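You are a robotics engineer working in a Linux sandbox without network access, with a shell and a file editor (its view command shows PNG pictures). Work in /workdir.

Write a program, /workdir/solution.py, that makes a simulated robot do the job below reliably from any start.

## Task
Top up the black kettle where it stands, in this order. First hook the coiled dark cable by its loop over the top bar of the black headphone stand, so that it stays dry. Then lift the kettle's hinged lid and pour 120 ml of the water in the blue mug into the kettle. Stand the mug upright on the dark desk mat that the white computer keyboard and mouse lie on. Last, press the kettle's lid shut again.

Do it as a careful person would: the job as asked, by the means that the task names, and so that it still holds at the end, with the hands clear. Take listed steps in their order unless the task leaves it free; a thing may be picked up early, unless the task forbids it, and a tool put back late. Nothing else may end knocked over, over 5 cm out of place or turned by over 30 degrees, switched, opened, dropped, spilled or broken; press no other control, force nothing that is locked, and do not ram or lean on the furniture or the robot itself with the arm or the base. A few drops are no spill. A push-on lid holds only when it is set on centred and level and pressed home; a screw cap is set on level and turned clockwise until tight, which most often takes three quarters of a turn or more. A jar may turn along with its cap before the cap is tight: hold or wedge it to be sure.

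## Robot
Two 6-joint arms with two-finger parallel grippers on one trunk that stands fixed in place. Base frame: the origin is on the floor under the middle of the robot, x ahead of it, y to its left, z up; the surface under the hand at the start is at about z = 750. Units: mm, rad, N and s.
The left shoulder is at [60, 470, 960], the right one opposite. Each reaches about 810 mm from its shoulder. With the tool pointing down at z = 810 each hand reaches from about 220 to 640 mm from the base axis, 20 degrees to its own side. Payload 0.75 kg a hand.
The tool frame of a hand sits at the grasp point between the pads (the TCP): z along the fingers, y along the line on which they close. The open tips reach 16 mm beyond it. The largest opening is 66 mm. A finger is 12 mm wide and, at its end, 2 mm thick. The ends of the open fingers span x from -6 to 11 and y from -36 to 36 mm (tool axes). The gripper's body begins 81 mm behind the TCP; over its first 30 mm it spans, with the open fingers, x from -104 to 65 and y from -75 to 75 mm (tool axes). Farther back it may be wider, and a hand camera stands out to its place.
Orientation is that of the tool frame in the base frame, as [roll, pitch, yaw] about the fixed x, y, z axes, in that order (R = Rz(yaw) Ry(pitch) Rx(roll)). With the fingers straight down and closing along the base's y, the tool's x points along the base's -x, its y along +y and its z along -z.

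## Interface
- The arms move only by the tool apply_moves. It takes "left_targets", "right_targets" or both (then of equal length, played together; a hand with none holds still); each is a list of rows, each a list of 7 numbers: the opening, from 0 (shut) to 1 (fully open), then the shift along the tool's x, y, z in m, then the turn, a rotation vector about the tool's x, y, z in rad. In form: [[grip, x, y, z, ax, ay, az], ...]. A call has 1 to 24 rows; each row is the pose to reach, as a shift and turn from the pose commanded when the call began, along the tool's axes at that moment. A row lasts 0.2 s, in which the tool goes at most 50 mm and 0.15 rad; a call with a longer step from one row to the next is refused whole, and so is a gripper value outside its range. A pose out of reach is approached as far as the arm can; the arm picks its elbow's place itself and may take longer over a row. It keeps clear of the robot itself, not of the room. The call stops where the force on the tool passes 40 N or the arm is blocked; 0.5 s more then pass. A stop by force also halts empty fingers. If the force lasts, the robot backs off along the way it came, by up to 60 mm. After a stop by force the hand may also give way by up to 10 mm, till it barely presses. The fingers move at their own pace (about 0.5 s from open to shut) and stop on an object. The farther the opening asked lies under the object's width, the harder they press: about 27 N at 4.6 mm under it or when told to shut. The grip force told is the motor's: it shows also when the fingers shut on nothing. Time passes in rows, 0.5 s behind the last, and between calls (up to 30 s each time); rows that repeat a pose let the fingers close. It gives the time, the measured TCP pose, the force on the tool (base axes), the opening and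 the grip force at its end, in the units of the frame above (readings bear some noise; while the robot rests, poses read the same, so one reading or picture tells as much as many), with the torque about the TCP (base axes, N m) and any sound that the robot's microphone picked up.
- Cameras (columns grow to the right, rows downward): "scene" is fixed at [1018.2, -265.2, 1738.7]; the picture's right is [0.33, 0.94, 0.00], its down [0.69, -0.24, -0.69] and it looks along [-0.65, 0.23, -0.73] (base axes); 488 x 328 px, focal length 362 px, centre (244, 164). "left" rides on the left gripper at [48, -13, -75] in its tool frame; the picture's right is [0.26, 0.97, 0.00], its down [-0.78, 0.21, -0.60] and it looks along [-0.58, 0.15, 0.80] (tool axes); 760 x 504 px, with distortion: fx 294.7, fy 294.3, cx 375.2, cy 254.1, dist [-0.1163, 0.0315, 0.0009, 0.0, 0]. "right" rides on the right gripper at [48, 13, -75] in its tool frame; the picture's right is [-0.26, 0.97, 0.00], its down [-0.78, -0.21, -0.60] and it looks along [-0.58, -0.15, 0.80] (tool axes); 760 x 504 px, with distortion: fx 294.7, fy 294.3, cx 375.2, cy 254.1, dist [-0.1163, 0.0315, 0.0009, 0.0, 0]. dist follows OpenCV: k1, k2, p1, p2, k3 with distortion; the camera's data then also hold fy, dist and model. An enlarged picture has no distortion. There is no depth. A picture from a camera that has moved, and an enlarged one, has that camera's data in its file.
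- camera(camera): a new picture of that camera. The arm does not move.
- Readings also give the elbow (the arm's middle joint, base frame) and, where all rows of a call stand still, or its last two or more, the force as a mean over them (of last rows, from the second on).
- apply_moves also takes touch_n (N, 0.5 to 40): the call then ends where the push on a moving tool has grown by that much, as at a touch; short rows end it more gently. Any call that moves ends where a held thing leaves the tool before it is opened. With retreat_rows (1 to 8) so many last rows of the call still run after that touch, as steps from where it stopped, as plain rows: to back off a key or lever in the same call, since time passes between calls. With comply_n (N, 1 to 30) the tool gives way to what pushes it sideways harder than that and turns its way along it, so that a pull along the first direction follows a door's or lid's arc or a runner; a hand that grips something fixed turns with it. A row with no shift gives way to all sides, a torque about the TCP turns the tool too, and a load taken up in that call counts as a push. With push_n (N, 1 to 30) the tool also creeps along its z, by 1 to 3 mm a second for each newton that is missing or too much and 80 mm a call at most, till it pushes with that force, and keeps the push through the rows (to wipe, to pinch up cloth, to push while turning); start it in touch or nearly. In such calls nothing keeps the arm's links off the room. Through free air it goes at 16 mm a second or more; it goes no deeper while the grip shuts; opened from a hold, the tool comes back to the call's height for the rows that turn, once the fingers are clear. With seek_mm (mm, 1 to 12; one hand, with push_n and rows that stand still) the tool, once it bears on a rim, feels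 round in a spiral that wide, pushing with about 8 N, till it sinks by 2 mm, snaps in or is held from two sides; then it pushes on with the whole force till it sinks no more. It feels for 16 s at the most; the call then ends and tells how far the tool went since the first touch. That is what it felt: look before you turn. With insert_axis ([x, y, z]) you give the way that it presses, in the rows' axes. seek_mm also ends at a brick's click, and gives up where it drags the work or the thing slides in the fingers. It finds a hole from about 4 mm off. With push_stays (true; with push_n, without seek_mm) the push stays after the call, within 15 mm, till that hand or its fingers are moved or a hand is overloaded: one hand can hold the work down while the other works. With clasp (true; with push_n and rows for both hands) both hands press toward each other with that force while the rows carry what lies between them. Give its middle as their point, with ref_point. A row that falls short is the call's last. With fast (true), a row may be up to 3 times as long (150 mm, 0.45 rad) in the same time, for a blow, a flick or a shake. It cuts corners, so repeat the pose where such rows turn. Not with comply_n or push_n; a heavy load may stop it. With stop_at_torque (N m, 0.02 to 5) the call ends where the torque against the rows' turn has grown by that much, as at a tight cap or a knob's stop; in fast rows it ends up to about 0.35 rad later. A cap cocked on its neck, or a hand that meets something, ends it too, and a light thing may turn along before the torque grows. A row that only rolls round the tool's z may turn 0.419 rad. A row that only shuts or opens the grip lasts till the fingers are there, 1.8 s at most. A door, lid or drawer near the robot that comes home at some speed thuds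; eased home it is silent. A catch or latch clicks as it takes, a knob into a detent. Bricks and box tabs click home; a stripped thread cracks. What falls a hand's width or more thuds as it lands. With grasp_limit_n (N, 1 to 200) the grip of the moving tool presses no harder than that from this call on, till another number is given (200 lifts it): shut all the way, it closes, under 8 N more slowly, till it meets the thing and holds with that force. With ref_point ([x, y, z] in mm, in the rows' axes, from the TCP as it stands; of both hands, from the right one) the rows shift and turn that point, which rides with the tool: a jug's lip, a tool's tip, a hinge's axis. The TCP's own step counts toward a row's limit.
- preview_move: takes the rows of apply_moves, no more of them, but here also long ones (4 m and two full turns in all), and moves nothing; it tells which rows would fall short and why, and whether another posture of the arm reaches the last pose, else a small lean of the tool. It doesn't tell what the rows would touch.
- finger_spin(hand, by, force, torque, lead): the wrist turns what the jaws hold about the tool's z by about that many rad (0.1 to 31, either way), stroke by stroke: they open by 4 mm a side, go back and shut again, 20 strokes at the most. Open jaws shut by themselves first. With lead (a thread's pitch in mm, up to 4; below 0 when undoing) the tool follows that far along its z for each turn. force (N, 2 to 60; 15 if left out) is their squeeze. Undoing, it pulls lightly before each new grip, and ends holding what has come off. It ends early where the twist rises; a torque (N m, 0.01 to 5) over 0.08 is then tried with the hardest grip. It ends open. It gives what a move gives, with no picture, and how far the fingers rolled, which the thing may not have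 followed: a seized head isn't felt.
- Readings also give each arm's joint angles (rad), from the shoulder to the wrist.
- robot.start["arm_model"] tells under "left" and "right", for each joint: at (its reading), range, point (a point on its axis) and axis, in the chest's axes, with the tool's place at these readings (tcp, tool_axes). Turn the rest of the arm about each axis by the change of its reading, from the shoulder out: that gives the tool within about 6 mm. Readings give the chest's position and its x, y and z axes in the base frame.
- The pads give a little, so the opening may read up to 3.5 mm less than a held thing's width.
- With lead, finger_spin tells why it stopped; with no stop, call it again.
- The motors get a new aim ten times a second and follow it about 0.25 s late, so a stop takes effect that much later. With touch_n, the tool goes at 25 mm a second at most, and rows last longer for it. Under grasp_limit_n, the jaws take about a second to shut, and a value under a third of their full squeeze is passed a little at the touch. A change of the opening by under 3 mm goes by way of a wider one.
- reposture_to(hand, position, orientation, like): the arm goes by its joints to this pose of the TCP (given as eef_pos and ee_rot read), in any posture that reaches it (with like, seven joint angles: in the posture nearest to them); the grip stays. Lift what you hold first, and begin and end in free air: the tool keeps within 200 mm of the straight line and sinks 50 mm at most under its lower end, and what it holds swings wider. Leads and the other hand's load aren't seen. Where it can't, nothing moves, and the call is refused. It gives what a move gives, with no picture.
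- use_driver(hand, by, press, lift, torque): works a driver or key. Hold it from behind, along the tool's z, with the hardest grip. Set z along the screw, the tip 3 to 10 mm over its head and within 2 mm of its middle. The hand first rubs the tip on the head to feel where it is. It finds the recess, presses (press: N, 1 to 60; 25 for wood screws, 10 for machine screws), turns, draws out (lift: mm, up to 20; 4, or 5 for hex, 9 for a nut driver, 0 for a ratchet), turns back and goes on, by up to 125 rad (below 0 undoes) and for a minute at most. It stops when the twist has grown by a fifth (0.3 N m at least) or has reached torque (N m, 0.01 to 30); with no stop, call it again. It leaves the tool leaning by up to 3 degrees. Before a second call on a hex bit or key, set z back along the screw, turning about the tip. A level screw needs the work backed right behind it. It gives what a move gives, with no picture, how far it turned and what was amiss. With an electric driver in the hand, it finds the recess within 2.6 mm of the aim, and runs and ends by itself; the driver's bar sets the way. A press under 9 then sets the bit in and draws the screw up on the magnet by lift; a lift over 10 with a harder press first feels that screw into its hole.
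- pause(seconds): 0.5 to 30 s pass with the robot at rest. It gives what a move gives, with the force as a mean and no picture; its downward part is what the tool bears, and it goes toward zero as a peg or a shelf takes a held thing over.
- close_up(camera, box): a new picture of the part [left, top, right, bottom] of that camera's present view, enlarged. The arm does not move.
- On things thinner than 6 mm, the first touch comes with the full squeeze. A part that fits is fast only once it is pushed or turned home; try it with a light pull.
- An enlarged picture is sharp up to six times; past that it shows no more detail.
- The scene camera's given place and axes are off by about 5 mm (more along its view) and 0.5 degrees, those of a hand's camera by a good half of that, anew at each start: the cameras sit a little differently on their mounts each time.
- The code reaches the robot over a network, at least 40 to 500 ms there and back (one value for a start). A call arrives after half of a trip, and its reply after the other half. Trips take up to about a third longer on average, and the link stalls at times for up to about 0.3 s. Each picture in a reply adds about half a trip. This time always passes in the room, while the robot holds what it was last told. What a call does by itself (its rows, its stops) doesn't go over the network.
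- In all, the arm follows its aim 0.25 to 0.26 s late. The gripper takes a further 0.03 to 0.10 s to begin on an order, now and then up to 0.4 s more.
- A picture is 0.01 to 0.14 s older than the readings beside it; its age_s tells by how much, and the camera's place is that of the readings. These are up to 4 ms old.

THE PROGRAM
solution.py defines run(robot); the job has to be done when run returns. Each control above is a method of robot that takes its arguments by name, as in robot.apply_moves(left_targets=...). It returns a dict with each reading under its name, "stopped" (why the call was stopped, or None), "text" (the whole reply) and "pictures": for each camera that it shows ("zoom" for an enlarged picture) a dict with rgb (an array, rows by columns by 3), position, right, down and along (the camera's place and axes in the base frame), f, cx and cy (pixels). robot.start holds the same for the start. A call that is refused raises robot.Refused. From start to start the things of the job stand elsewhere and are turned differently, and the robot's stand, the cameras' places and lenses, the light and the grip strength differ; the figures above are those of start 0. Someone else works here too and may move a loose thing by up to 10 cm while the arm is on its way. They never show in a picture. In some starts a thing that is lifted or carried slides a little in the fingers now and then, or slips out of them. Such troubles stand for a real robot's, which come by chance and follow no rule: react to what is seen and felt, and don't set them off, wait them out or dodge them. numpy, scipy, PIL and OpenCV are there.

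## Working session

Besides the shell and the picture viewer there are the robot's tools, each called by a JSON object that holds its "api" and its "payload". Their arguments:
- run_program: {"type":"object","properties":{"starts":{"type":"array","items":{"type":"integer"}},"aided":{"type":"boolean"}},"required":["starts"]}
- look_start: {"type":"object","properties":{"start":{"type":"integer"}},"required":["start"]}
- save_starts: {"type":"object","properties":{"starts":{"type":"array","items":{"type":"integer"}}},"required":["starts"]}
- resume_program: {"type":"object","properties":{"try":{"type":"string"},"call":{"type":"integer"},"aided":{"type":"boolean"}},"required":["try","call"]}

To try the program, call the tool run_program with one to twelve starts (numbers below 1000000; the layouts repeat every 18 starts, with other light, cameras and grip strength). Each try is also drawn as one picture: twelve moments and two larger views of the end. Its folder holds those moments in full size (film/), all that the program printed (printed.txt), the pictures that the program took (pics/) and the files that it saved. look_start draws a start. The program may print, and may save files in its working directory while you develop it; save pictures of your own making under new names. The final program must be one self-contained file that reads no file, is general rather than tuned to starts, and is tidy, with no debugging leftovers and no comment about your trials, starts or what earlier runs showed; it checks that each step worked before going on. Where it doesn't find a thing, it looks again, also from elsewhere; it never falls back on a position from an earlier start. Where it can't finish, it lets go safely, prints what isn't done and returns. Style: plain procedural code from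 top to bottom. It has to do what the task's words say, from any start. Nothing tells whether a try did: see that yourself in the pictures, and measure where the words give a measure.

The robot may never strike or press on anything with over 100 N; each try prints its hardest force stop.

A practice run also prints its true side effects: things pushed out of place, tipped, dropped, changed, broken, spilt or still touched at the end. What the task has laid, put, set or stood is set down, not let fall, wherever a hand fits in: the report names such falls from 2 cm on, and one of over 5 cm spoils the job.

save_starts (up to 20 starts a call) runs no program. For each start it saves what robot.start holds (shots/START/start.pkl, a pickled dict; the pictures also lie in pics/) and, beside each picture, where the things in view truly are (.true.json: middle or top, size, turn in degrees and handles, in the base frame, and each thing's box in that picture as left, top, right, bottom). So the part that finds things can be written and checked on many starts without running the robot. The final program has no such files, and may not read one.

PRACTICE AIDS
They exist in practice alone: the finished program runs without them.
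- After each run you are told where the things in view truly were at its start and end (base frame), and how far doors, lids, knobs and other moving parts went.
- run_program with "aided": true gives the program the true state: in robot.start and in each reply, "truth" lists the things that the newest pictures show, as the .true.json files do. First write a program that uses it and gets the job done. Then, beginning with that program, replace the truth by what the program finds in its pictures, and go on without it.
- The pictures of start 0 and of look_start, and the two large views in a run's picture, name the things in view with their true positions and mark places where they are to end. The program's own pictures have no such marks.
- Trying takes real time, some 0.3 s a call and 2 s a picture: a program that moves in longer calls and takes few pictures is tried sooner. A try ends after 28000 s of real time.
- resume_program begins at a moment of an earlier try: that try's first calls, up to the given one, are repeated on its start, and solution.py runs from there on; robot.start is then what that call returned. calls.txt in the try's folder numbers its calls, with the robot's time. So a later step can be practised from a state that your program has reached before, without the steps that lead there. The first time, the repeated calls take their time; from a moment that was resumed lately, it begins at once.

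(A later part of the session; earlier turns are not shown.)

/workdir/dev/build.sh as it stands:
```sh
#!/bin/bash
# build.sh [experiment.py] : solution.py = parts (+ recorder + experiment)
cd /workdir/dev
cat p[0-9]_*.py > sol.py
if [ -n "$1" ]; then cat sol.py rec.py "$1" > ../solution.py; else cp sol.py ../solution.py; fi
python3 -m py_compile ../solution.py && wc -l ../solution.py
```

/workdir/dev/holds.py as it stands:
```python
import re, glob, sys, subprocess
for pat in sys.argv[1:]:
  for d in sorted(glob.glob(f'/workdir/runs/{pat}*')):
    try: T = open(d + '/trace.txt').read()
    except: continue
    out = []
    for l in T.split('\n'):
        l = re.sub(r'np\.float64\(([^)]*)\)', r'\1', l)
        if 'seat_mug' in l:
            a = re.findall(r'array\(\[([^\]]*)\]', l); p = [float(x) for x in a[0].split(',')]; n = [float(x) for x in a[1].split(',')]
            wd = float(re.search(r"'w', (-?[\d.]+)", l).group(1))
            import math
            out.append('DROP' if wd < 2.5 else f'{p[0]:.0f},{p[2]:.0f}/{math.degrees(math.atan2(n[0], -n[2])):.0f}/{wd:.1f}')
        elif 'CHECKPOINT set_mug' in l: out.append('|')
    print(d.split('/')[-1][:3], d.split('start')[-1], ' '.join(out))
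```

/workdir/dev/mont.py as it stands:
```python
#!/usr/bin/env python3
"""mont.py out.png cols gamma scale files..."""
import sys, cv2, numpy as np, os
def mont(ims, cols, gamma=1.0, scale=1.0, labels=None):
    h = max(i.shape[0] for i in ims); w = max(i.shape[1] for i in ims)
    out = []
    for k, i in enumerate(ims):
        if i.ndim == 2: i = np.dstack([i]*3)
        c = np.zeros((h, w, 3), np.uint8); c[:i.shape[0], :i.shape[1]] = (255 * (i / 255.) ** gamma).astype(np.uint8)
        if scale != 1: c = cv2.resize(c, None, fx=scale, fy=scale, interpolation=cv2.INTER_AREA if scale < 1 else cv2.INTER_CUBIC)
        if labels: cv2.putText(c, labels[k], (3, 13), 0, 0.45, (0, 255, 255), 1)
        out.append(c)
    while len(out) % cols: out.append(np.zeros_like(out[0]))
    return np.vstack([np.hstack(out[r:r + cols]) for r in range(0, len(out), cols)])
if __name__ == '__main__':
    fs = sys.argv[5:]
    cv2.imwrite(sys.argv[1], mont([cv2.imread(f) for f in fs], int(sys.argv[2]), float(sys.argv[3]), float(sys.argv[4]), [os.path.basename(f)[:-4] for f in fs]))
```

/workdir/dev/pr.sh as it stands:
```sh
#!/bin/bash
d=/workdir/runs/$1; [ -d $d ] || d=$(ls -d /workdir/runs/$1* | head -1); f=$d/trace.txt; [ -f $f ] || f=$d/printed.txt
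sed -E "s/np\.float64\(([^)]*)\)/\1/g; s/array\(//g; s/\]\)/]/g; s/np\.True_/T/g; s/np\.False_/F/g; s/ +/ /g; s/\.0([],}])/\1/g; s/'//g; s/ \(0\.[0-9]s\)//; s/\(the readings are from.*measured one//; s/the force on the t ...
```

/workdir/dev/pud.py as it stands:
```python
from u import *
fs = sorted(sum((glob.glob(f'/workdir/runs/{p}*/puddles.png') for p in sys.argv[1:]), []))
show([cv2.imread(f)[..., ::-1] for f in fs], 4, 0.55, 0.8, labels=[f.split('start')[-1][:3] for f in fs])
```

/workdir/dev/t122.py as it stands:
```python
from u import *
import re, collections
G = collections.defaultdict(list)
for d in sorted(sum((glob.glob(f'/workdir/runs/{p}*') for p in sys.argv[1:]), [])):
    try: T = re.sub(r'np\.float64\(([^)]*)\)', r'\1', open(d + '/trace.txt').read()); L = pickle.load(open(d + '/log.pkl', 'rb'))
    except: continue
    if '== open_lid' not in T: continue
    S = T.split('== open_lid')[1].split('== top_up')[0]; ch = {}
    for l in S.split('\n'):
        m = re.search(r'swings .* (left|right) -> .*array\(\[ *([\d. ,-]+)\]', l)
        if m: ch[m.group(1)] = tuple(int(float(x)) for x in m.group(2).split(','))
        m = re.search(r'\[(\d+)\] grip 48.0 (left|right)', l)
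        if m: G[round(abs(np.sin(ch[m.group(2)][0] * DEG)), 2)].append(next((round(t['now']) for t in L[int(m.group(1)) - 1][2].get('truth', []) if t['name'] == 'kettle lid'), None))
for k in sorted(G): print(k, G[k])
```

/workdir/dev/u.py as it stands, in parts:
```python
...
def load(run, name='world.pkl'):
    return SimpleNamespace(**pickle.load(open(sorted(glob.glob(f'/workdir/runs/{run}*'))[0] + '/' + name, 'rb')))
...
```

{"api": "run_program", "payload": {"starts": [312,313,316,317,330,331,334,311,309,301,93,306], "aided": true}}

```text
start 312: the program ran to its end; ended at 486 s after 214 calls; force stops 0; side effects: none; picture: runs/055_start312/film.png
truly, at the start (base frame, mm): coiled cable middle [291.0, -177.0, 757.0], turned -141.0 degrees; headphone stand top [423.0, -202.0, 1021.0], turned -90.0 degrees; kettle lid middle [372.0, 9.0, 949.0], turned to -0.0 degrees (shut 0.0, open 82.0); mug middle [343.0, 403.0, 797.0], turned 94.0 degrees; kettle middle [344.0, 4.0, 848.0], turned -169.0 degrees; desk mat middle [666.0, 405.0, 751.0], turned -91.0 degrees; kettle switch middle [302.0, 94.0, 772.0], turned to -0.0 degrees (shut 0.0, open 14.0); headphone stand middle [435.0, -201.0, 891.0], turned -90.0 degrees
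truly, at the end (base frame, mm): coiled cable middle [420.0, -207.0, 981.0], turned -122.0 degrees; headphone stand top [423.0, -202.0, 1021.0], turned -90.0 degrees; kettle lid middle [370.0, 8.0, 949.0], turned to -0.0 degrees (shut 0.0, open 82.0); mug middle [570.0, 257.0, 800.0], turned 105.0 degrees; kettle middle [343.0, 3.0, 848.0], turned -168.0 degrees; desk mat middle [666.0, 405.0, 751.0], turned -91.0 degrees
truly, parts that move: kettle lid turns from 0 (shut) to 82 (open) degrees: -0 at the start, -0 to 81.9 on the way, -0 at the end; kettle switch turns from 0 (shut) to 14 (open) degrees: -0 at the start, -0 to -0 on the way, 0 at the end; arrow down key slides from 0 (shut) to 2 (open) mm: -0 at the start, -0 to -0 on the way, -0 at the end; right ctrl key slides from 0 (shut) to 2 (open) mm: -0 at the start, -0 to -0 on the way, -0 at the end; arrow right key slides from 0 (shut) to 2 (open) mm: -0 at the start, -0 to -0 on the way, -0 at the end; menu key slides from 0 (shut) to 2 (open) mm: -0 at the start, -0 to -0 on the way, -0 at the end; number pad zero key slides from 0 (shut) to 2 (open) mm: -0 at the start, -0 to -0 on the way, -0 at the end; right alt key slides from 0 (shut) to 2 (open) mm: -0 at the start, -0 to -0 on the way, -0 at the end
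poured 119 ml

start 313: the program ran to its end; ended at 379 s after 157 calls; force stops 0; side effects: none; picture: runs/055_start313/film.png
truly, at the start (base frame, mm): coiled cable middle [337.0, -213.0, 757.0], turned -49.0 degrees; headphone stand top [473.0, -252.0, 1021.0], turned -90.0 degrees; kettle lid middle [440.0, 0.0, 949.0], turned to -0.0 degrees (shut 0.0, open 82.0); mug middle [332.0, 223.0, 797.0], turned 0.0 degrees; kettle middle [412.0, 4.0, 848.0], turned 174.0 degrees; desk mat middle [716.0, 355.0, 751.0], turned -91.0 degrees; kettle switch middle [399.0, 102.0, 772.0], turned to -0.0 degrees (shut 0.0, open 14.0); headphone stand middle [485.0, -251.0, 891.0], turned -90.0 degrees
truly, at the end (base frame, mm): coiled cable middle [473.0, -249.0, 977.0], turned 66.0 degrees; headphone stand top [473.0, -252.0, 1021.0], turned -90.0 degrees; kettle lid middle [438.0, 0.0, 949.0], turned to -0.0 degrees (shut 0.0, open 82.0); mug middle [610.0, 281.0, 800.0], turned -173.0 degrees; kettle middle [411.0, 4.0, 848.0], turned 175.0 degrees; desk mat middle [716.0, 355.0, 751.0], turned -91.0 degrees
truly, parts that move: kettle lid turns from 0 (shut) to 82 (open) degrees: -0 at the start, -0 to 82 on the way, -0 at the end; kettle switch turns from 0 (shut) to 14 (open) degrees: -0 at the start, -0 to -0 on the way, 0 at the end; number pad comma key slides from 0 (shut) to 2 (open) mm: -0 at the start, -0 to -0 on the way, -0 at the end; number pad point key slides from 0 (shut) to 2 (open) mm: -0 at the start, -0 to -0 on the way, -0 at the end; mouse button slides from 0 (shut) to 1 (open) mm: -0 at the start, -0 to -0 on the way, -0 at the end; number pad ok key slides from 0 (shut) to 2 (open) mm: -0 at the start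, -0 to -0 on the way, -0 at the end; number pad three key slides from 0 (shut) to 2 (open) mm: -0 at the start, -0 to -0 on the way, -0 at the end; number pad zero key slides from 0 (shut) to 2 (open) mm: -0 at the start, -0 to -0 on the way, -0 at the end
poured 121 ml

start 316: the program ran to its end; ended at 399 s after 167 calls; force stops 0; side effects: none; picture: runs/055_start316/film.png
truly, at the start (base frame, mm): coiled cable middle [248.0, -232.0, 757.0], turned -54.0 degrees; headphone stand top [423.0, -302.0, 1021.0], turned -90.0 degrees; kettle lid middle [349.0, -30.0, 949.0], turned to -0.0 degrees (shut 0.0, open 82.0); mug middle [302.0, 188.0, 797.0], turned 143.0 degrees; kettle middle [323.0, -20.0, 848.0], turned 159.0 degrees; desk mat middle [666.0, 305.0, 751.0], turned -91.0 degrees; kettle switch middle [335.0, 79.0, 772.0], turned to -0.0 degrees (shut 0.0, open 14.0); headphone stand middle [435.0, -301.0, 891.0], turned -90.0 degrees
truly, at the end (base frame, mm): coiled cable middle [422.0, -297.0, 978.0], turned 84.0 degrees; headphone stand top [423.0, -302.0, 1021.0], turned -90.0 degrees; kettle lid middle [348.0, -30.0, 949.0], turned to -0.0 degrees (shut 0.0, open 82.0); mug middle [572.0, 271.0, 800.0], turned -104.0 degrees; kettle middle [322.0, -20.0, 848.0], turned 159.0 degrees; desk mat middle [666.0, 305.0, 751.0], turned -91.0 degrees; headphone stand middle [435.0, -301.0, 891.0], turned -90.0 degrees
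truly, parts that move: kettle lid turns from 0 (shut) to 82 (open) degrees: -0 at the start, -0 to 82 on the way, -0 at the end; kettle switch turns from 0 (shut) to 14 (open) degrees: -0 at the start, -0 to -0 on the way, 0 at the end; right alt key slides from 0 (shut) to 2 (open) mm: -0 at the start, -0 to -0 on the way, -0 at the end; menu key slides from 0 (shut) to 2 (open) mm: -0 at the start, -0 to -0 on the way, -0 at the end; space key slides from 0 (shut) to 2 (open) mm: -0 at the start, -0 to -0 on the way, -0 at the end; right ctrl key slides from 0 (shut) to 2 (open) mm: -0 at the start, -0 to -0 on the way, -0 at the end; number pad comma key slides from 0 (shut) to 2 (open) mm: -0 at the start, -0 to -0 on the way, -0 at the end; number pad point key slides from 0 (shut) to 2 (open) mm: -0 at the start, -0 to -0 on the way, -0 at the end
poured 120 ml

start 317: the program ran to its end; ended at 446 s after 184 calls; force stops 0; side effects: none; picture: runs/055_start317/film.png
truly, at the start (base frame, mm): coiled cable middle [248.0, -399.0, 757.0], turned 78.0 degrees; headphone stand top [409.0, -454.0, 1020.0], turned 160.0 degrees; kettle lid middle [338.0, -107.0, 949.0], turned to -0.0 degrees (shut 0.0, open 82.0); mug middle [290.0, 103.0, 797.0], turned 55.0 degrees; kettle middle [322.0, -131.0, 848.0], turned -122.0 degrees; desk mat middle [666.0, 255.0, 751.0], turned -91.0 degrees; headphone stand middle [406.0, -462.0, 890.0], turned 160.0 degrees
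truly, at the end (base frame, mm): coiled cable middle [415.0, -444.0, 976.0], turned -46.0 degrees; headphone stand top [409.0, -454.0, 1020.0], turned 160.0 degrees; kettle lid middle [337.0, -108.0, 949.0], turned to -0.0 degrees (shut 0.0, open 82.0); mug middle [576.0, 291.0, 800.0], turned 106.0 degrees; kettle middle [322.0, -131.0, 848.0], turned -123.0 degrees; desk mat middle [666.0, 255.0, 751.0], turned -91.0 degrees; kettle switch middle [228.0, -99.0, 772.0], turned to 0.0 degrees (shut 0.0, open 14.0)
truly, parts that move: kettle lid turns from 0 (shut) to 82 (open) degrees: -0 at the start, -0 to 82 on the way, -0 at the end; kettle switch turns from 0 (shut) to 14 (open) degrees: -0 at the start, -0 to -0 on the way, 0 at the end; space key slides from 0 (shut) to 2 (open) mm: -0 at the start, -0 to -0 on the way, -0 at the end; right alt key slides from 0 (shut) to 2 (open) mm: -0 at the start, -0 to -0 on the way, -0 at the end; fn key slides from 0 (shut) to 2 (open) mm: -0 at the start, -0 to -0 on the way, -0 at the end; alt key slides from 0 (shut) to 2 (open) mm: -0 at the start, -0 to -0 on the way, -0 at the end; number pad zero key slides from 0 (shut) to 2 (open) mm: -0 at the start, -0 to -0 on the way, -0 at the end; number pad point key slides from 0 (shut) to 2 (open) mm: -0 at the start, -0 to -0 on the way, -0 at the end
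poured 117 ml

start 330: the program ran to its end; ended at 434 s after 168 calls; force stops 0; side effects: none; picture: runs/055_start330/film.png
truly, at the start (base frame, mm): coiled cable middle [291.0, -177.0, 757.0], turned -141.0 degrees; headphone stand top [423.0, -202.0, 1021.0], turned -90.0 degrees; kettle lid middle [372.0, 9.0, 949.0], turned to -0.0 degrees (shut 0.0, open 82.0); mug middle [343.0, 403.0, 797.0], turned 94.0 degrees; kettle middle [344.0, 4.0, 848.0], turned -169.0 degrees; desk mat middle [666.0, 405.0, 751.0], turned -91.0 degrees; kettle switch middle [302.0, 94.0, 772.0], turned to -0.0 degrees (shut 0.0, open 14.0); headphone stand middle [435.0, -201.0, 891.0], turned -90.0 degrees
truly, at the end (base frame, mm): coiled cable middle [417.0, -204.0, 977.0], turned -108.0 degrees; headphone stand top [423.0, -202.0, 1021.0], turned -90.0 degrees; kettle lid middle [372.0, 7.0, 949.0], turned to -0.0 degrees (shut 0.0, open 82.0); mug middle [560.0, 253.0, 800.0], turned 141.0 degrees; kettle middle [344.0, 2.0, 848.0], turned -170.0 degrees; desk mat middle [666.0, 405.0, 751.0], turned -91.0 degrees
truly, parts that move: kettle lid turns from 0 (shut) to 82 (open) degrees: -0 at the start, -0 to 82 on the way, -0 at the end; kettle switch turns from 0 (shut) to 14 (open) degrees: -0 at the start, -0 to -0 on the way, 0 at the end; arrow left key slides from 0 (shut) to 2 (open) mm: -0 at the start, -0 to -0 on the way, -0 at the end; arrow down key slides from 0 (shut) to 2 (open) mm: -0 at the start, -0 to -0 on the way, -0 at the end; right ctrl key slides from 0 (shut) to 2 (open) mm: -0 at the start, -0 to -0 on the way, -0 at the end; arrow right key slides from 0 (shut) to 2 (open) mm: -0 at the start, -0 to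 -0 on the way, -0 at the end; menu key slides from 0 (shut) to 2 (open) mm: -0 at the start, -0 to -0 on the way, -0 at the end; number pad zero key slides from 0 (shut) to 2 (open) mm: -0 at the start, -0 to -0 on the way, -0 at the end
poured 116 ml

start 331: the program ran to its end; ended at 446 s after 156 calls; force stops 0; side effects: none; picture: runs/055_start331/film.png
truly, at the start (base frame, mm): coiled cable middle [337.0, -213.0, 757.0], turned -50.0 degrees; headphone stand top [473.0, -252.0, 1021.0], turned -90.0 degrees; kettle lid middle [440.0, 0.0, 949.0], turned to -0.0 degrees (shut 0.0, open 82.0); mug middle [332.0, 223.0, 797.0], turned 0.0 degrees; kettle middle [412.0, 3.0, 848.0], turned 174.0 degrees; desk mat middle [716.0, 355.0, 751.0], turned -91.0 degrees; kettle switch middle [399.0, 102.0, 772.0], turned to -0.0 degrees (shut 0.0, open 14.0); headphone stand middle [485.0, -251.0, 891.0], turned -90.0 degrees
truly, at the end (base frame, mm): coiled cable middle [469.0, -252.0, 977.0], turned -134.0 degrees; headphone stand top [473.0, -252.0, 1021.0], turned -90.0 degrees; kettle lid middle [439.0, 0.0, 949.0], turned to -0.0 degrees (shut 0.0, open 82.0); mug middle [615.0, 322.0, 800.0], turned 147.0 degrees; kettle middle [411.0, 4.0, 848.0], turned 174.0 degrees; desk mat middle [716.0, 355.0, 751.0], turned -91.0 degrees
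truly, parts that move: kettle lid turns from 0 (shut) to 82 (open) degrees: -0 at the start, -0 to 82 on the way, -0 at the end; kettle switch turns from 0 (shut) to 14 (open) degrees: -0 at the start, -0 to -0 on the way, 0 at the end; number pad comma key slides from 0 (shut) to 2 (open) mm: -0 at the start, -0 to -0 on the way, -0 at the end; number pad point key slides from 0 (shut) to 2 (open) mm: -0 at the start, -0 to -0 on the way, -0 at the end; number pad ok key slides from 0 (shut) to 2 (open) mm: -0 at the start, -0 to -0 on the way, -0 at the end; mouse button slides from 0 (shut) to 1 (open) mm: -0 at the start, -0 to -0 on the way, -0 at the end; number pad three key slides from 0 (shut) to 2 (open) mm: -0 at the start, -0 to -0 on the way, -0 at the end; number pad zero key slides from 0 (shut) to 2 (open) mm: -0 at the start, -0 to -0 on the way, -0 at the end
poured 126 ml

start 334: the program ran to its end; ended at 438 s after 174 calls; force stops 0; side effects: none; picture: runs/055_start334/film.png
truly, at the start (base frame, mm): coiled cable middle [248.0, -232.0, 757.0], turned -54.0 degrees; headphone stand top [423.0, -302.0, 1021.0], turned -90.0 degrees; kettle lid middle [349.0, -30.0, 949.0], turned to -0.0 degrees (shut 0.0, open 82.0); mug middle [302.0, 188.0, 797.0], turned 143.0 degrees; kettle middle [323.0, -20.0, 848.0], turned 159.0 degrees; desk mat middle [666.0, 305.0, 751.0], turned -91.0 degrees; headphone stand middle [435.0, -301.0, 891.0], turned -90.0 degrees; kettle switch middle [335.0, 79.0, 772.0], turned to -0.0 degrees (shut 0.0, open 14.0)
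truly, at the end (base frame, mm): coiled cable middle [420.0, -293.0, 984.0], turned 89.0 degrees; headphone stand top [423.0, -302.0, 1021.0], turned -90.0 degrees; kettle lid middle [348.0, -30.0, 949.0], turned to -0.0 degrees (shut 0.0, open 82.0); mug middle [572.0, 274.0, 800.0], turned 105.0 degrees; kettle middle [322.0, -20.0, 848.0], turned 159.0 degrees; desk mat middle [666.0, 305.0, 751.0], turned -91.0 degrees; headphone stand middle [435.0, -301.0, 891.0], turned -90.0 degrees
truly, parts that move: kettle lid turns from 0 (shut) to 82 (open) degrees: -0 at the start, -0 to 82 on the way, -0 at the end; kettle switch turns from 0 (shut) to 14 (open) degrees: -0 at the start, -0 to -0 on the way, 0 at the end; right alt key slides from 0 (shut) to 2 (open) mm: -0 at the start, -0 to -0 on the way, -0 at the end; menu key slides from 0 (shut) to 2 (open) mm: -0 at the start, -0 to -0 on the way, -0 at the end; space key slides from 0 (shut) to 2 (open) mm: -0 at the start, -0 to -0 on the way, -0 at the end; right ctrl key slides from 0 (shut) to 2 (open) mm: -0 at the start, -0 to -0 on the way, -0 at the end; number pad comma key slides from 0 (shut) to 2 (open) mm: -0 at the start, -0 to -0 on the way, -0 at the end; number pad point key slides from 0 (shut) to 2 (open) mm: -0 at the start, -0 to -0 on the way, -0 at the end
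poured 118 ml

start 311: the program ran to its end; ended at 387 s after 158 calls; force stops 0; side effects: none; picture: runs/055_start311/film.png
truly, at the start (base frame, mm): coiled cable middle [287.0, -229.0, 757.0], turned -72.0 degrees; headphone stand top [452.0, -302.0, 1020.0], turned 178.0 degrees; kettle lid middle [412.0, 6.0, 949.0], turned to -0.0 degrees (shut 0.0, open 82.0); mug middle [374.0, 180.0, 797.0], turned -38.0 degrees; kettle middle [384.0, 8.0, 848.0], turned 177.0 degrees; desk mat middle [716.0, 355.0, 751.0], turned -91.0 degrees; kettle switch middle [364.0, 105.0, 772.0], turned to -0.0 degrees (shut 0.0, open 14.0); headphone stand middle [452.0, -311.0, 890.0], turned 178.0 degrees
truly, at the end (base frame, mm): coiled cable middle [457.0, -295.0, 977.0], turned -1.0 degrees; headphone stand top [453.0, -301.0, 1020.0], turned 176.0 degrees; kettle lid middle [412.0, 7.0, 949.0], turned to -0.0 degrees (shut 0.0, open 82.0); mug middle [634.0, 332.0, 800.0], turned 64.0 degrees; kettle middle [384.0, 8.0, 848.0], turned 178.0 degrees; desk mat middle [716.0, 355.0, 751.0], turned -91.0 degrees
truly, parts that move: kettle lid turns from 0 (shut) to 82 (open) degrees: -0 at the start, -0 to 81.8 on the way, -0 at the end; kettle switch turns from 0 (shut) to 14 (open) degrees: -0 at the start, -0 to -0 on the way, 0 at the end; number pad point key slides from 0 (shut) to 2 (open) mm: -0 at the start, -0 to -0 on the way, -0 at the end; number pad ok key slides from 0 (shut) to 2 (open) mm: -0 at the start, -0 to -0 on the way, -0 at the end; mouse button slides from 0 (shut) to 1 (open) mm: -0 at the start, -0 to -0 on the way, -0 at the end; number pad comma key slides from 0 (shut) to 2 (open) mm: -0 at the start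, -0 to -0 on the way, -0 at the end; number pad zero key slides from 0 (shut) to 2 (open) mm: -0 at the start, -0 to -0 on the way, -0 at the end; arrow right key slides from 0 (shut) to 2 (open) mm: -0 at the start, -0 to -0 on the way, -0 at the end
poured 122 ml

start 309: the program ran to its end; ended at 402 s after 160 calls; force stops 0; side effects: none; picture: runs/055_start309/film.png
truly, at the start (base frame, mm): coiled cable middle [381.0, -229.0, 757.0], turned 4.0 degrees; headphone stand top [468.0, -373.0, 1020.0], turned -177.0 degrees; kettle lid middle [384.0, -22.0, 949.0], turned to -0.0 degrees (shut 0.0, open 82.0); mug middle [439.0, 202.0, 797.0], turned 62.0 degrees; kettle middle [412.0, -23.0, 848.0], turned -2.0 degrees; desk mat middle [716.0, 305.0, 751.0], turned -91.0 degrees; kettle switch middle [433.0, -120.0, 772.0], turned to -0.0 degrees (shut 0.0, open 14.0); headphone stand middle [468.0, -382.0, 890.0], turned -177.0 degrees
truly, at the end (base frame, mm): coiled cable middle [471.0, -369.0, 977.0], turned 18.0 degrees; headphone stand top [468.0, -373.0, 1020.0], turned -177.0 degrees; kettle lid middle [382.0, -22.0, 949.0], turned to -0.0 degrees (shut 0.0, open 82.0); mug middle [614.0, 307.0, 800.0], turned 133.0 degrees; kettle middle [410.0, -23.0, 848.0], turned 0.0 degrees; desk mat middle [716.0, 305.0, 751.0], turned -91.0 degrees
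truly, parts that move: kettle lid turns from 0 (shut) to 82 (open) degrees: -0 at the start, -0 to 82 on the way, -0 at the end; kettle switch turns from 0 (shut) to 14 (open) degrees: -0 at the start, -0 to -0 on the way, 0 at the end; number pad comma key slides from 0 (shut) to 2 (open) mm: -0 at the start, -0 to -0 on the way, -0 at the end; number pad point key slides from 0 (shut) to 2 (open) mm: -0 at the start, -0 to -0 on the way, -0 at the end; mouse wheel turns from 0 (shut) to 360 (open) degrees: 0 at the start, 0 to 0 on the way, 0 at the end; number pad ok key slides from 0 (shut) to 2 (open) mm: -0 at the start, -0 to -0 on the way, -0 at the end; mouse button slides from 0 (shut) to 1 (open) mm: -0 at the start, -0 to -0 on the way, -0 at the end; number pad zero key slides from 0 (shut) to 2 (open) mm: -0 at the start, -0 to -0 on the way, -0 at the end
poured 121 ml

start 301: the program ran to its end; ended at 438 s after 188 calls; force stops 0; side effects: none; picture: runs/055_start301/film.png
truly, at the start (base frame, mm): coiled cable middle [304.0, -213.0, 757.0], turned 97.0 degrees; headphone stand top [462.0, -352.0, 1020.0], turned -90.0 degrees; kettle lid middle [355.0, 8.0, 949.0], turned to -0.0 degrees (shut 0.0, open 82.0); mug middle [308.0, 275.0, 797.0], turned 9.0 degrees; kettle middle [382.0, -2.0, 848.0], turned -20.0 degrees; desk mat middle [716.0, 355.0, 751.0], turned -91.0 degrees; kettle switch middle [372.0, -101.0, 772.0], turned to -0.0 degrees (shut 0.0, open 14.0)
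truly, at the end (base frame, mm): coiled cable middle [448.0, -355.0, 977.0], turned -92.0 degrees; headphone stand top [462.0, -352.0, 1020.0], turned -90.0 degrees; kettle lid middle [349.0, 8.0, 949.0], turned to -0.0 degrees (shut 0.0, open 82.0); mug middle [609.0, 258.0, 800.0], turned 176.0 degrees; kettle middle [376.0, 0.0, 848.0], turned -15.0 degrees; desk mat middle [716.0, 355.0, 751.0], turned -91.0 degrees
truly, parts that move: kettle lid turns from 0 (shut) to 82 (open) degrees: -0 at the start, -0 to 82 on the way, -0 at the end; kettle switch turns from 0 (shut) to 14 (open) degrees: -0 at the start, -0 to -0 on the way, 0 at the end; arrow right key slides from 0 (shut) to 2 (open) mm: -0 at the start, -0 to -0 on the way, -0 at the end; arrow down key slides from 0 (shut) to 2 (open) mm: -0 at the start, -0 to -0 on the way, -0 at the end; number pad zero key slides from 0 (shut) to 2 (open) mm: -0 at the start, -0 to -0 on the way, -0 at the end; arrow left key slides from 0 (shut) to 2 (open) mm: -0 at the start, -0 to -0 on the way, -0 at the end; number pad point key slides from 0 (shut) to 2 (open) mm: -0 at the start, -0 to -0 on the way, -0 at the end; right ctrl key slides from 0 (shut) to 2 (open) mm: -0 at the start, -0 to -0 on the way, -0 at the end
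poured 117 ml

start 93: the program ran to its end; ended at 489 s after 186 calls; force stops 0; side effects: spilled 14 ml or g; something was spilt; picture: runs/055_start93/film.png
truly, at the start (base frame, mm): coiled cable middle [382.0, -229.0, 757.0], turned 4.0 degrees; headphone stand top [468.0, -373.0, 1020.0], turned -177.0 degrees; kettle lid middle [384.0, -22.0, 949.0], turned to -0.0 degrees (shut 0.0, open 82.0); mug middle [439.0, 202.0, 797.0], turned 62.0 degrees; kettle middle [412.0, -23.0, 848.0], turned -2.0 degrees; desk mat middle [716.0, 305.0, 751.0], turned -91.0 degrees; kettle switch middle [433.0, -120.0, 772.0], turned to -0.0 degrees (shut 0.0, open 14.0); headphone stand middle [468.0, -382.0, 890.0], turned -177.0 degrees
truly, at the end (base frame, mm): coiled cable middle [471.0, -366.0, 977.0], turned 9.0 degrees; headphone stand top [468.0, -373.0, 1020.0], turned -177.0 degrees; kettle lid middle [382.0, -23.0, 949.0], turned to -0.0 degrees (shut 0.0, open 82.0); mug middle [616.0, 351.0, 800.0], turned 134.0 degrees; kettle middle [410.0, -24.0, 848.0], turned 0.0 degrees; desk mat middle [716.0, 305.0, 751.0], turned -91.0 degrees
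truly, parts that move: kettle lid turns from 0 (shut) to 82 (open) degrees: -0 at the start, -0 to 82 on the way, -0 at the end; kettle switch turns from 0 (shut) to 14 (open) degrees: -0 at the start, -0 to -0 on the way, 0 at the end; number pad comma key slides from 0 (shut) to 2 (open) mm: -0 at the start, -0 to -0 on the way, -0 at the end; number pad point key slides from 0 (shut) to 2 (open) mm: -0 at the start, -0 to -0 on the way, -0 at the end; number pad ok key slides from 0 (shut) to 2 (open) mm: -0 at the start, -0 to -0 on the way, -0 at the end; mouse button slides from 0 (shut) to 1 (open) mm: -0 at the start, -0 to -0 on the way, -0 at the end; number pad zero key slides from 0 (shut) to 2 (open) mm: -0 at the start, -0 to -0 on the way, -0 at the end; number pad three key slides from 0 (shut) to 2 (open) mm: -0 at the start, -0 to -0 on the way, -0 at the end
poured 131 ml

start 306: the program ran to its end; ended at 585 s after 220 calls; force stops 0; side effects: none; picture: runs/055_start306/film.png
truly, at the start (base frame, mm): coiled cable middle [379.0, -242.0, 757.0], turned -179.0 degrees; headphone stand top [398.0, -406.0, 1020.0], turned -55.0 degrees; kettle lid middle [433.0, -68.0, 949.0], turned to -0.0 degrees (shut 0.0, open 82.0); mug middle [370.0, 230.0, 797.0], turned -116.0 degrees; kettle middle [426.0, -41.0, 848.0], turned 105.0 degrees; desk mat middle [716.0, 305.0, 751.0], turned -91.0 degrees; headphone stand middle [405.0, -401.0, 890.0], turned -55.0 degrees
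truly, at the end (base frame, mm): coiled cable middle [391.0, -414.0, 977.0], turned -50.0 degrees; headphone stand top [398.0, -406.0, 1020.0], turned -55.0 degrees; kettle lid middle [432.0, -68.0, 949.0], turned to -0.0 degrees (shut 0.0, open 82.0); mug middle [612.0, 315.0, 800.0], turned -137.0 degrees; kettle middle [426.0, -41.0, 848.0], turned 104.0 degrees; desk mat middle [716.0, 305.0, 751.0], turned -91.0 degrees; headphone stand middle [405.0, -401.0, 890.0], turned -55.0 degrees
truly, parts that move: kettle lid turns from 0 (shut) to 82 (open) degrees: -0 at the start, -0 to 82 on the way, -0 at the end; kettle switch turns from 0 (shut) to 14 (open) degrees: -0 at the start, -0 to -0 on the way, 0 at the end; mouse button slides from 0 (shut) to 1 (open) mm: -0 at the start, -0 to -0 on the way, -0 at the end; number pad comma key slides from 0 (shut) to 2 (open) mm: -0 at the start, -0 to -0 on the way, -0 at the end; number pad point key slides from 0 (shut) to 2 (open) mm: -0 at the start, -0 to -0 on the way, -0 at the end; arrow down key slides from 0 (shut) to 2 (open) mm: -0 at the start, -0 to -0 on the way, -0 at the end; arrow right key slides from 0 (shut) to 2 (open) mm: -0 at the start, -0 to -0 on the way, -0 at the end; arrow left key slides from 0 (shut) to 2 (open) mm: -0 at the start, -0 to -0 on the way, -0 at the end
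poured 122 ml
```

```bash
cd /workdir/dev; ./build.sh; python3 pud.py 055; python3 t122.py 055; python3 holds.py 055; grep -h "STOP\|SOUND.*thud" ../runs/055*/trace.txt | cut -c1-120
```

```text
2066 ../solution.py
0.0 [81]
0.26 [82, 77, 80, 79, 80]
0.5 [79, 82, 80]
0.87 [0, 80]
1.0 [82, 79]
055 301 6,-9/26/7.3 6,-9/26/7.3 6,-9/27/7.1 6,-9/26/7.0 7,-9/26/7.0 6,-8/26/7.2 6,-8/26/7.2 |
055 306 6,-11/27/7.4 6,-10/27/7.4 6,-10/27/7.4 6,-10/27/7.4 | 6,-9/23/6.0 6,-9/22/5.9 6,-9/23/5.9 7,-10/23/5.5 8,-11/22/5.7 9,-7/28/5.6 9,-6/30/5.6 | 8,-6/32/5.9 7,-8/27/5.9 7,-8/26/5.9 7,-8/26/5.9 |
055 309 7,-11/24/6.2 7,-11/24/6.1 7,-11/24/5.6 8,-11/23/5.6 9,-12/23/5.6 8,-11/23/5.3 8,-11/23/5.3 |
055 311 7,-8/26/7.4 7,-8/26/7.4 6,-7/26/7.4 7,-10/26/7.4 7,-9/26/7.2 7,-9/25/6.8 7,-9/25/6.8 |
055 312 5,-10/26/7.4 5,-9/26/7.4 5,-10/26/7.2 6,-10/26/7.0 8,-10/22/6.5 8,-11/22/6.4 7,-8/18/5.4 7,-7/18/5.4 | 6,-11/27/6.9 6,-11/27/6.9 6,-9/27/6.9 6,-10/27/6.9 6,-11/26/6.3 6,-11/26/6.3 |
055 313 6,-8/23/5.8 6,-9/25/5.8 6,-10/25/5.7 7,-10/25/5.7 8,-11/24/5.6 9,-12/22/4.9 9,-11/22/4.9 |
055 316 3,-6/21/6.2 5,-8/25/6.4 6,-8/24/5.9 7,-10/24/6.0 10,-12/22/5.1 10,-12/22/5.0 7,-8/15/4.1 7,-8/14/4.1 |
055 317 6,-8/30/6.9 5,-9/25/6.9 6,-11/27/6.9 6,-11/27/6.9 6,-11/26/6.9 5,-10/26/6.8 5,-10/26/6.8 |
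055 330 6,-9/27/7.6 6,-9/27/7.6 6,-9/27/7.1 6,-9/27/7.1 6,-10/27/7.1 6,-9/24/6.6 6,-9/24/6.6 |
055 331 6,-11/27/7.5 6,-11/27/7.5 6,-10/20/6.5 6,-9/20/6.5 6,-10/20/6.4 5,-9/17/6.0 5,-9/16/6.0 |
055 334 6,-11/27/6.5 6,-11/27/6.5 6,-10/27/6.4 6,-11/26/6.4 6,-11/26/6.5 6,-11/25/6.0 6,-11/25/5.9 |
055 93 7,-10/26/6.2 7,-10/26/6.2 DROP 5,-10/22/5.8 5,-10/22/5.6 5,-10/22/5.5 6,-10/22/5.5 8,-12/21/4.9 8,-12/21/4.9 7,-9/18/4.4 7,-9/18/4.4 |
  STOP call 81 stopped in row 18 (right hand): the held thing left the tool; the commanded pose is now the measured one
  STOP call 96 stopped in row 12 (left hand): the held thing left the tool; the commanded pose is now the measured one
```

View /workdir/pics/m.png

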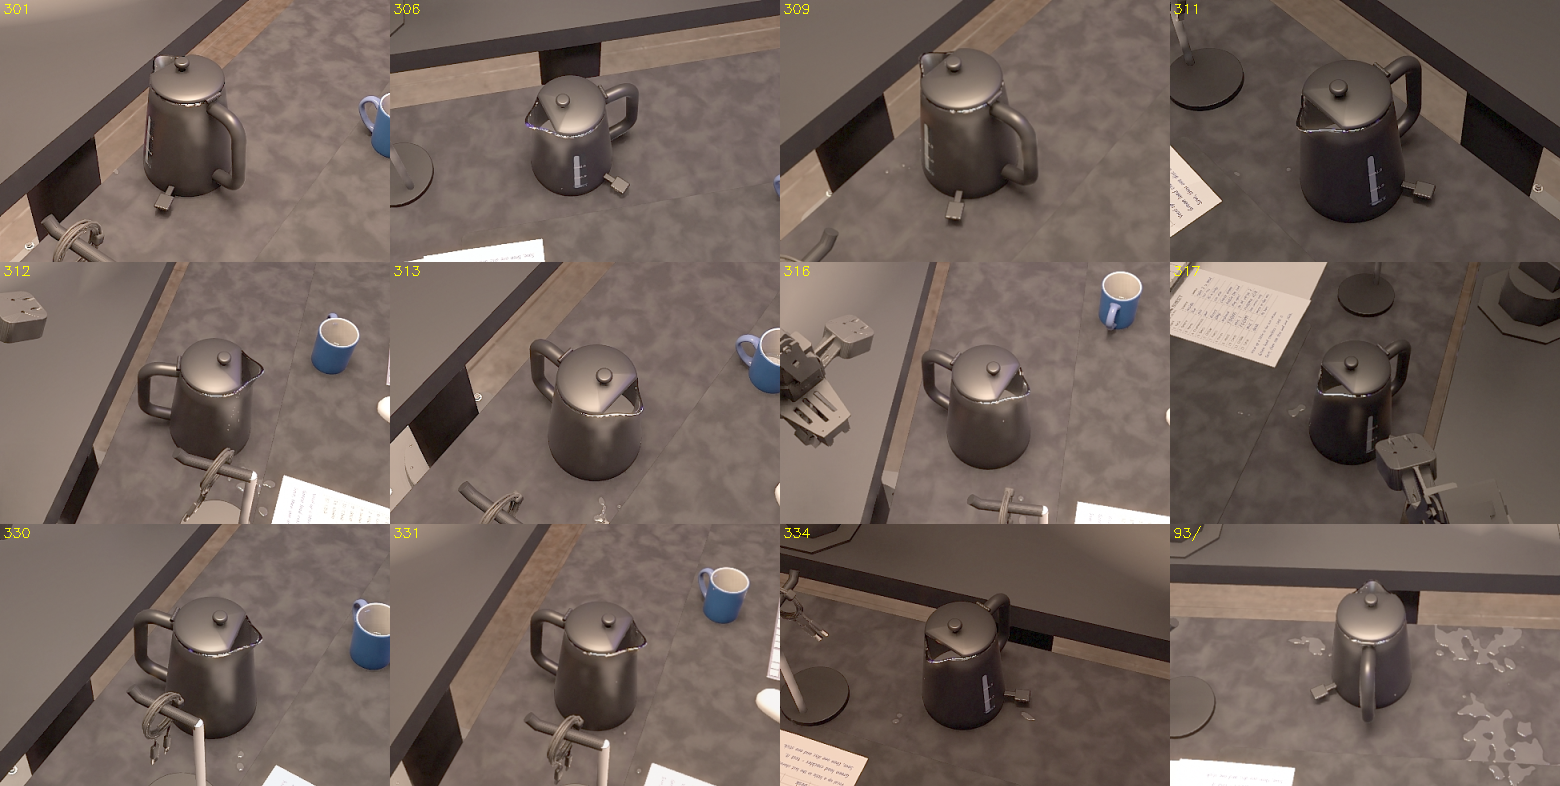

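```bash
cd /workdir/dev; for r in 055_start93 055_start312; do echo "=== $r"; ./pr.sh $r | sed -n '/== top_up/,/== shut_lid/p' | grep -E "seat_mug|STOP|SOUND|grip 0|gauge|sweep|Error|poured" | head -24 | sed 's/seat_mug left -> //' | cut -c1-130; done;  ./pr.sh 055_start301 | sed -n '/== open_lid/,/== top_up/p' | grep -E "swings.*right|grip|STOP|glide 8" | cut -c1-130; python3 - <<'E'
from u import *
L = pickle.load(open('/workdir/runs/055_start301/log.pkl', 'rb'))
for c in range(76, 83): print(c, L[c][2]['right_force'], L[c][2]['right_width'], [round(t['now']) for t in L[c][2].get('truth', []) if t['name'] == 'kettle lid'])
L = pickle.load(open('/workdir/runs/055_start93/log.pkl', 'rb'))
for c in range(88, 98): print(c, L[c][0], L[c][2]['time'], L[c][2].get('left_eef_pos'), L[c][2].get('left_width'), L[c][2].get('left_finger_force'), len(L[c][1].get('left_targets', [])))
E
```

```text
=== 055_start93
 [81] gauge -> 181.1
 [89] grip 0 left -> 6.6
 [92] (True 3.5 [7. -35. -10.] [0.43 -0.01 -0.9 ] w 6.2 bend 85 F 16 {[434 198 803] 55 t3})
 [95] (True 0.7 [7. -35. -10.] [0.43 -0.01 -0.9 ] w 6.2 bend 86 F 23 {[432 201 832] 55 t0})
 STOP call 96 stopped in row 12 (left hand): the held thing left the tool; the commanded pose is now the measured one
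 [98] (False 1.6 [7. -35. -10.] [0.43 -0.01 -0.9 ] w 0.3 bend 92 F 6 {[362 235 797] 65 t0})
 [107] gauge -> 169.1
 [116] grip 0 left -> 7.3
 [119] (True 7.4 [5. -36. -10.] [0.37 -0.05 -0.93] w 5.8 bend 105 F 16 {[358 232 806] 60 t7})
 [122] (True 0.3 [5. -37. -10.] [0.37 -0.05 -0.93] w 5.6 bend 108 F 19 {[361 233 834] 60 t0})
 [126] (True 26.3 [5. -36. -10.] [0.37 -0.04 -0.93] w 5.5 bend 75 F 17 {[306 31 1026] 120 t26})
 [130] (True 40.7 [6. -36. -10.] [0.37 -0.01 -0.93] w 5.5 bend 79 F 6 {[298 -42 998] 133 t41})
 [131] sweep_to_keep 169.1 109.1 0.7330382858376184 -> 66.1
 [137] (True 38.8 [8. -35. -12.] [0.35 0.06 -0.93] w 4.9 bend 79 F 14 {[297 -47 993] 132 t39})
 [141] (True 42.2 [8. -35. -12.] [0.35 0.07 -0.93] w 4.9 bend 77 F 12 {[294 -47 1009] 134 t42})
 [142] sweep_to_keep 125.3 49.1 0.7330382858376184 -> 79.6
 [150] (True 3.3 [7. -35. -9.] [0.31 0.04 -0.95] w 4.4 bend 62 F 22 {[616 349 836] 133 t4})
 [153] (True 0.6 [7. -35. -9.] [0.31 0.04 -0.95] w 4.4 bend 62 F 22 {[616 351 817] 134 t1})
 [161] gauge -> 37.8
poured 131 ml
=== 055_start312
 [86] gauge -> 182.0
 [95] grip 0 left -> 7.5
 [98] (True 3.1 [5. 36. -10.] [0.44 0.05 -0.89] w 7.4 bend 112 F 15 {[343 401 809] 96 t4})
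 [101] (True 0.7 [5. 36. -9.] [0.44 0.06 -0.9 ] w 7.4 bend 109 F 15 {[341 400 834] 97 t1})
 [105] (True 25.5 [5. 36. -10.] [0.43 0.04 -0.9 ] w 7.2 bend 63 F 19 {[398 92 1017] 70 t25})
 [109] (True 40.8 [6. 35. -10.] [0.43 0.02 -0.9 ] w 7 bend 59 F 18 {[431 7 1008] 63 t41})
 [110] sweep_to_keep 182.0 122.0 0.7330382858376184 -> 63.7
 [116] (True 38.4 [8. 35. -10.] [0.38 -0.07 -0.92] w 6.5 bend 60 F 24 {[430 6 1014] 65 t38})
 [120] (True 41.5 [8. 35. -11.] [0.38 -0.06 -0.92] w 6.4 bend 61 F 24 {[426 -6 1024] 65 t42})
 [121] sweep_to_keep 141.4 62.0 0.7330382858376184 -> 76.2
 [128] (True 7.4 [7. 37. -8.] [0.3  0.02 -0.95] w 5.4 bend 64 F 14 {[568 279 836] 147 t7})
 [131] (True 0.5 [7. 37. -7.] [0.3  0.02 -0.95] w 5.4 bend 57 F 23 {[562 283 816] 147 t1})
 [139] gauge -> 79.4
 [148] grip 0 left -> 6.9
 [151] (True 2.1 [6. 34. -11.] [0.45 0.03 -0.89] w 6.9 bend 79 F 14 {[563 283 805] 153 t2})
 [154] (True 0.7 [6. 34. -11.] [0.45 0.03 -0.89] w 6.9 bend 78 F 14 {[563 283 834] 152 t0})
 [159] (True 26 [6. 35. -9.] [0.45 0.01 -0.89] w 6.9 bend 53 F 10 {[519 184 916] -75 t26})
 [167] (True 43.2 [6. 35. -10.] [0.46 0.02 -0.89] w 6.9 bend 61 F 8 {[439 4 1028] 35 t43})
 [168] sweep_to_keep 79.4 57.6 0.7330382858376184 -> 78.1
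 [175] (True 1.6 [6. 34. -11.] [0.44 0.03 -0.9 ] w 6.3 bend 63 F 19 {[574 257 839] 104 t2})
 [178] (True 0.4 [6. 34. -11.] [0.44 0.03 -0.9 ] w 6.3 bend 63 F 3 {[570 259 813] 104 t0})
 [186] gauge -> 62.8
poured 119 ml
 [71] swings 0.0 1.4049900478554354 right -> (-0.6 [300. 36. 51.])
 [78] grip 0 right -> 22.5
 STOP call 81 stopped in row 18 (right hand): the held thing left the tool; the commanded pose is now the measured one
 [82] glide 8 right -> (stopped in row 18 (right hand): the held thing left the tool; the commanded pose is now the measured one o
 [83] grip 48.0 right -> 47.7
 [88] swings -0.029391762306214347 1.4224433403753787 right -> (-0.65 [300. 36. 51.])
 [95] grip 0 right -> 23.1
 [100] glide 8 right -> ([0.77 -1.06 -4.86] F [-1.9 -1 1.5] w 20.8)
 [101] grip 48.0 right -> 47.6Traceback (most recent call last):
  File "<stdin>", line 3, in <module>
KeyError: 'right_force'
```

```bash
cd /workdir/dev; ./build.sh; diff sol_046.py ../solution.py | grep '^>' | cut -c1-140; awk 'length>120' ../solution.py | wc -l; grep -nE "open\(|pickle|truth|imwrite" ../solution.py; python3 -m pyflakes ../solution.py 2>&1 | head -3; cp ../solution.py sol_056.py
```

```text
2066 ../solution.py
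>     """Tool poses that hold the knob at each angle of the lid, while it swivels between the pads.
>     A rising lid trails a hand that holds it askew to the hinge, so that hand goes further."""
>     further = 0.065 * np.sin(choices[..., :1]) ** 2 * np.maximum(angles - angles[0], 0)
>     knob = lid_pose(kettle, angles + further) @ shift(KNOB)
>     for attempt in range(5):
>         arm = swing_lid(w, LID_OPEN + (attempt - 1.5) * DEG)
> HOVER = 38.0  # the height of the mug's foot over the desk when it is lifted clear
>     To spare the arm's reach, the lip begins nearer to the shoulder. It draws back from the stream only gently."""
>     homeward = unit((arm.shoulder - mouth) * [1, 1, 0])
>     tipped = (tilts - tilts[0]) / DEG
>     nearer = np.interp(tipped, (0, 8, 16), (40, 16, 2))
>     ahead = (np.interp(tipped, (0, 36), (40, 5)) - nearer) * np.maximum(heading(toward) @ homeward, 0)
>     return (shift(mouth + np.outer(nearer, homeward)) @ turn(Z, toward) @ shift(ahead - 11 - 0.12 * above, 0, above)
> def lift_mug(w, arm, standing):
>     upright = righted(w.things["mug"])
>     clear = shift(0, 0, standing[2, 3] + HOVER - upright[2, 3]) @ upright
>     return not glide(w, arm, clear @ inverse(arm.load.pose), 8) and seat_mug(w, arm)
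>                 if lift_mug(w, arm, standing):
>         goal = joints_for(arm, shift(0, 0, HOVER) @ place @ inverse(planned))[0] if np.isfinite(worth) else None
0
python3.13: No module named pyflakes
```

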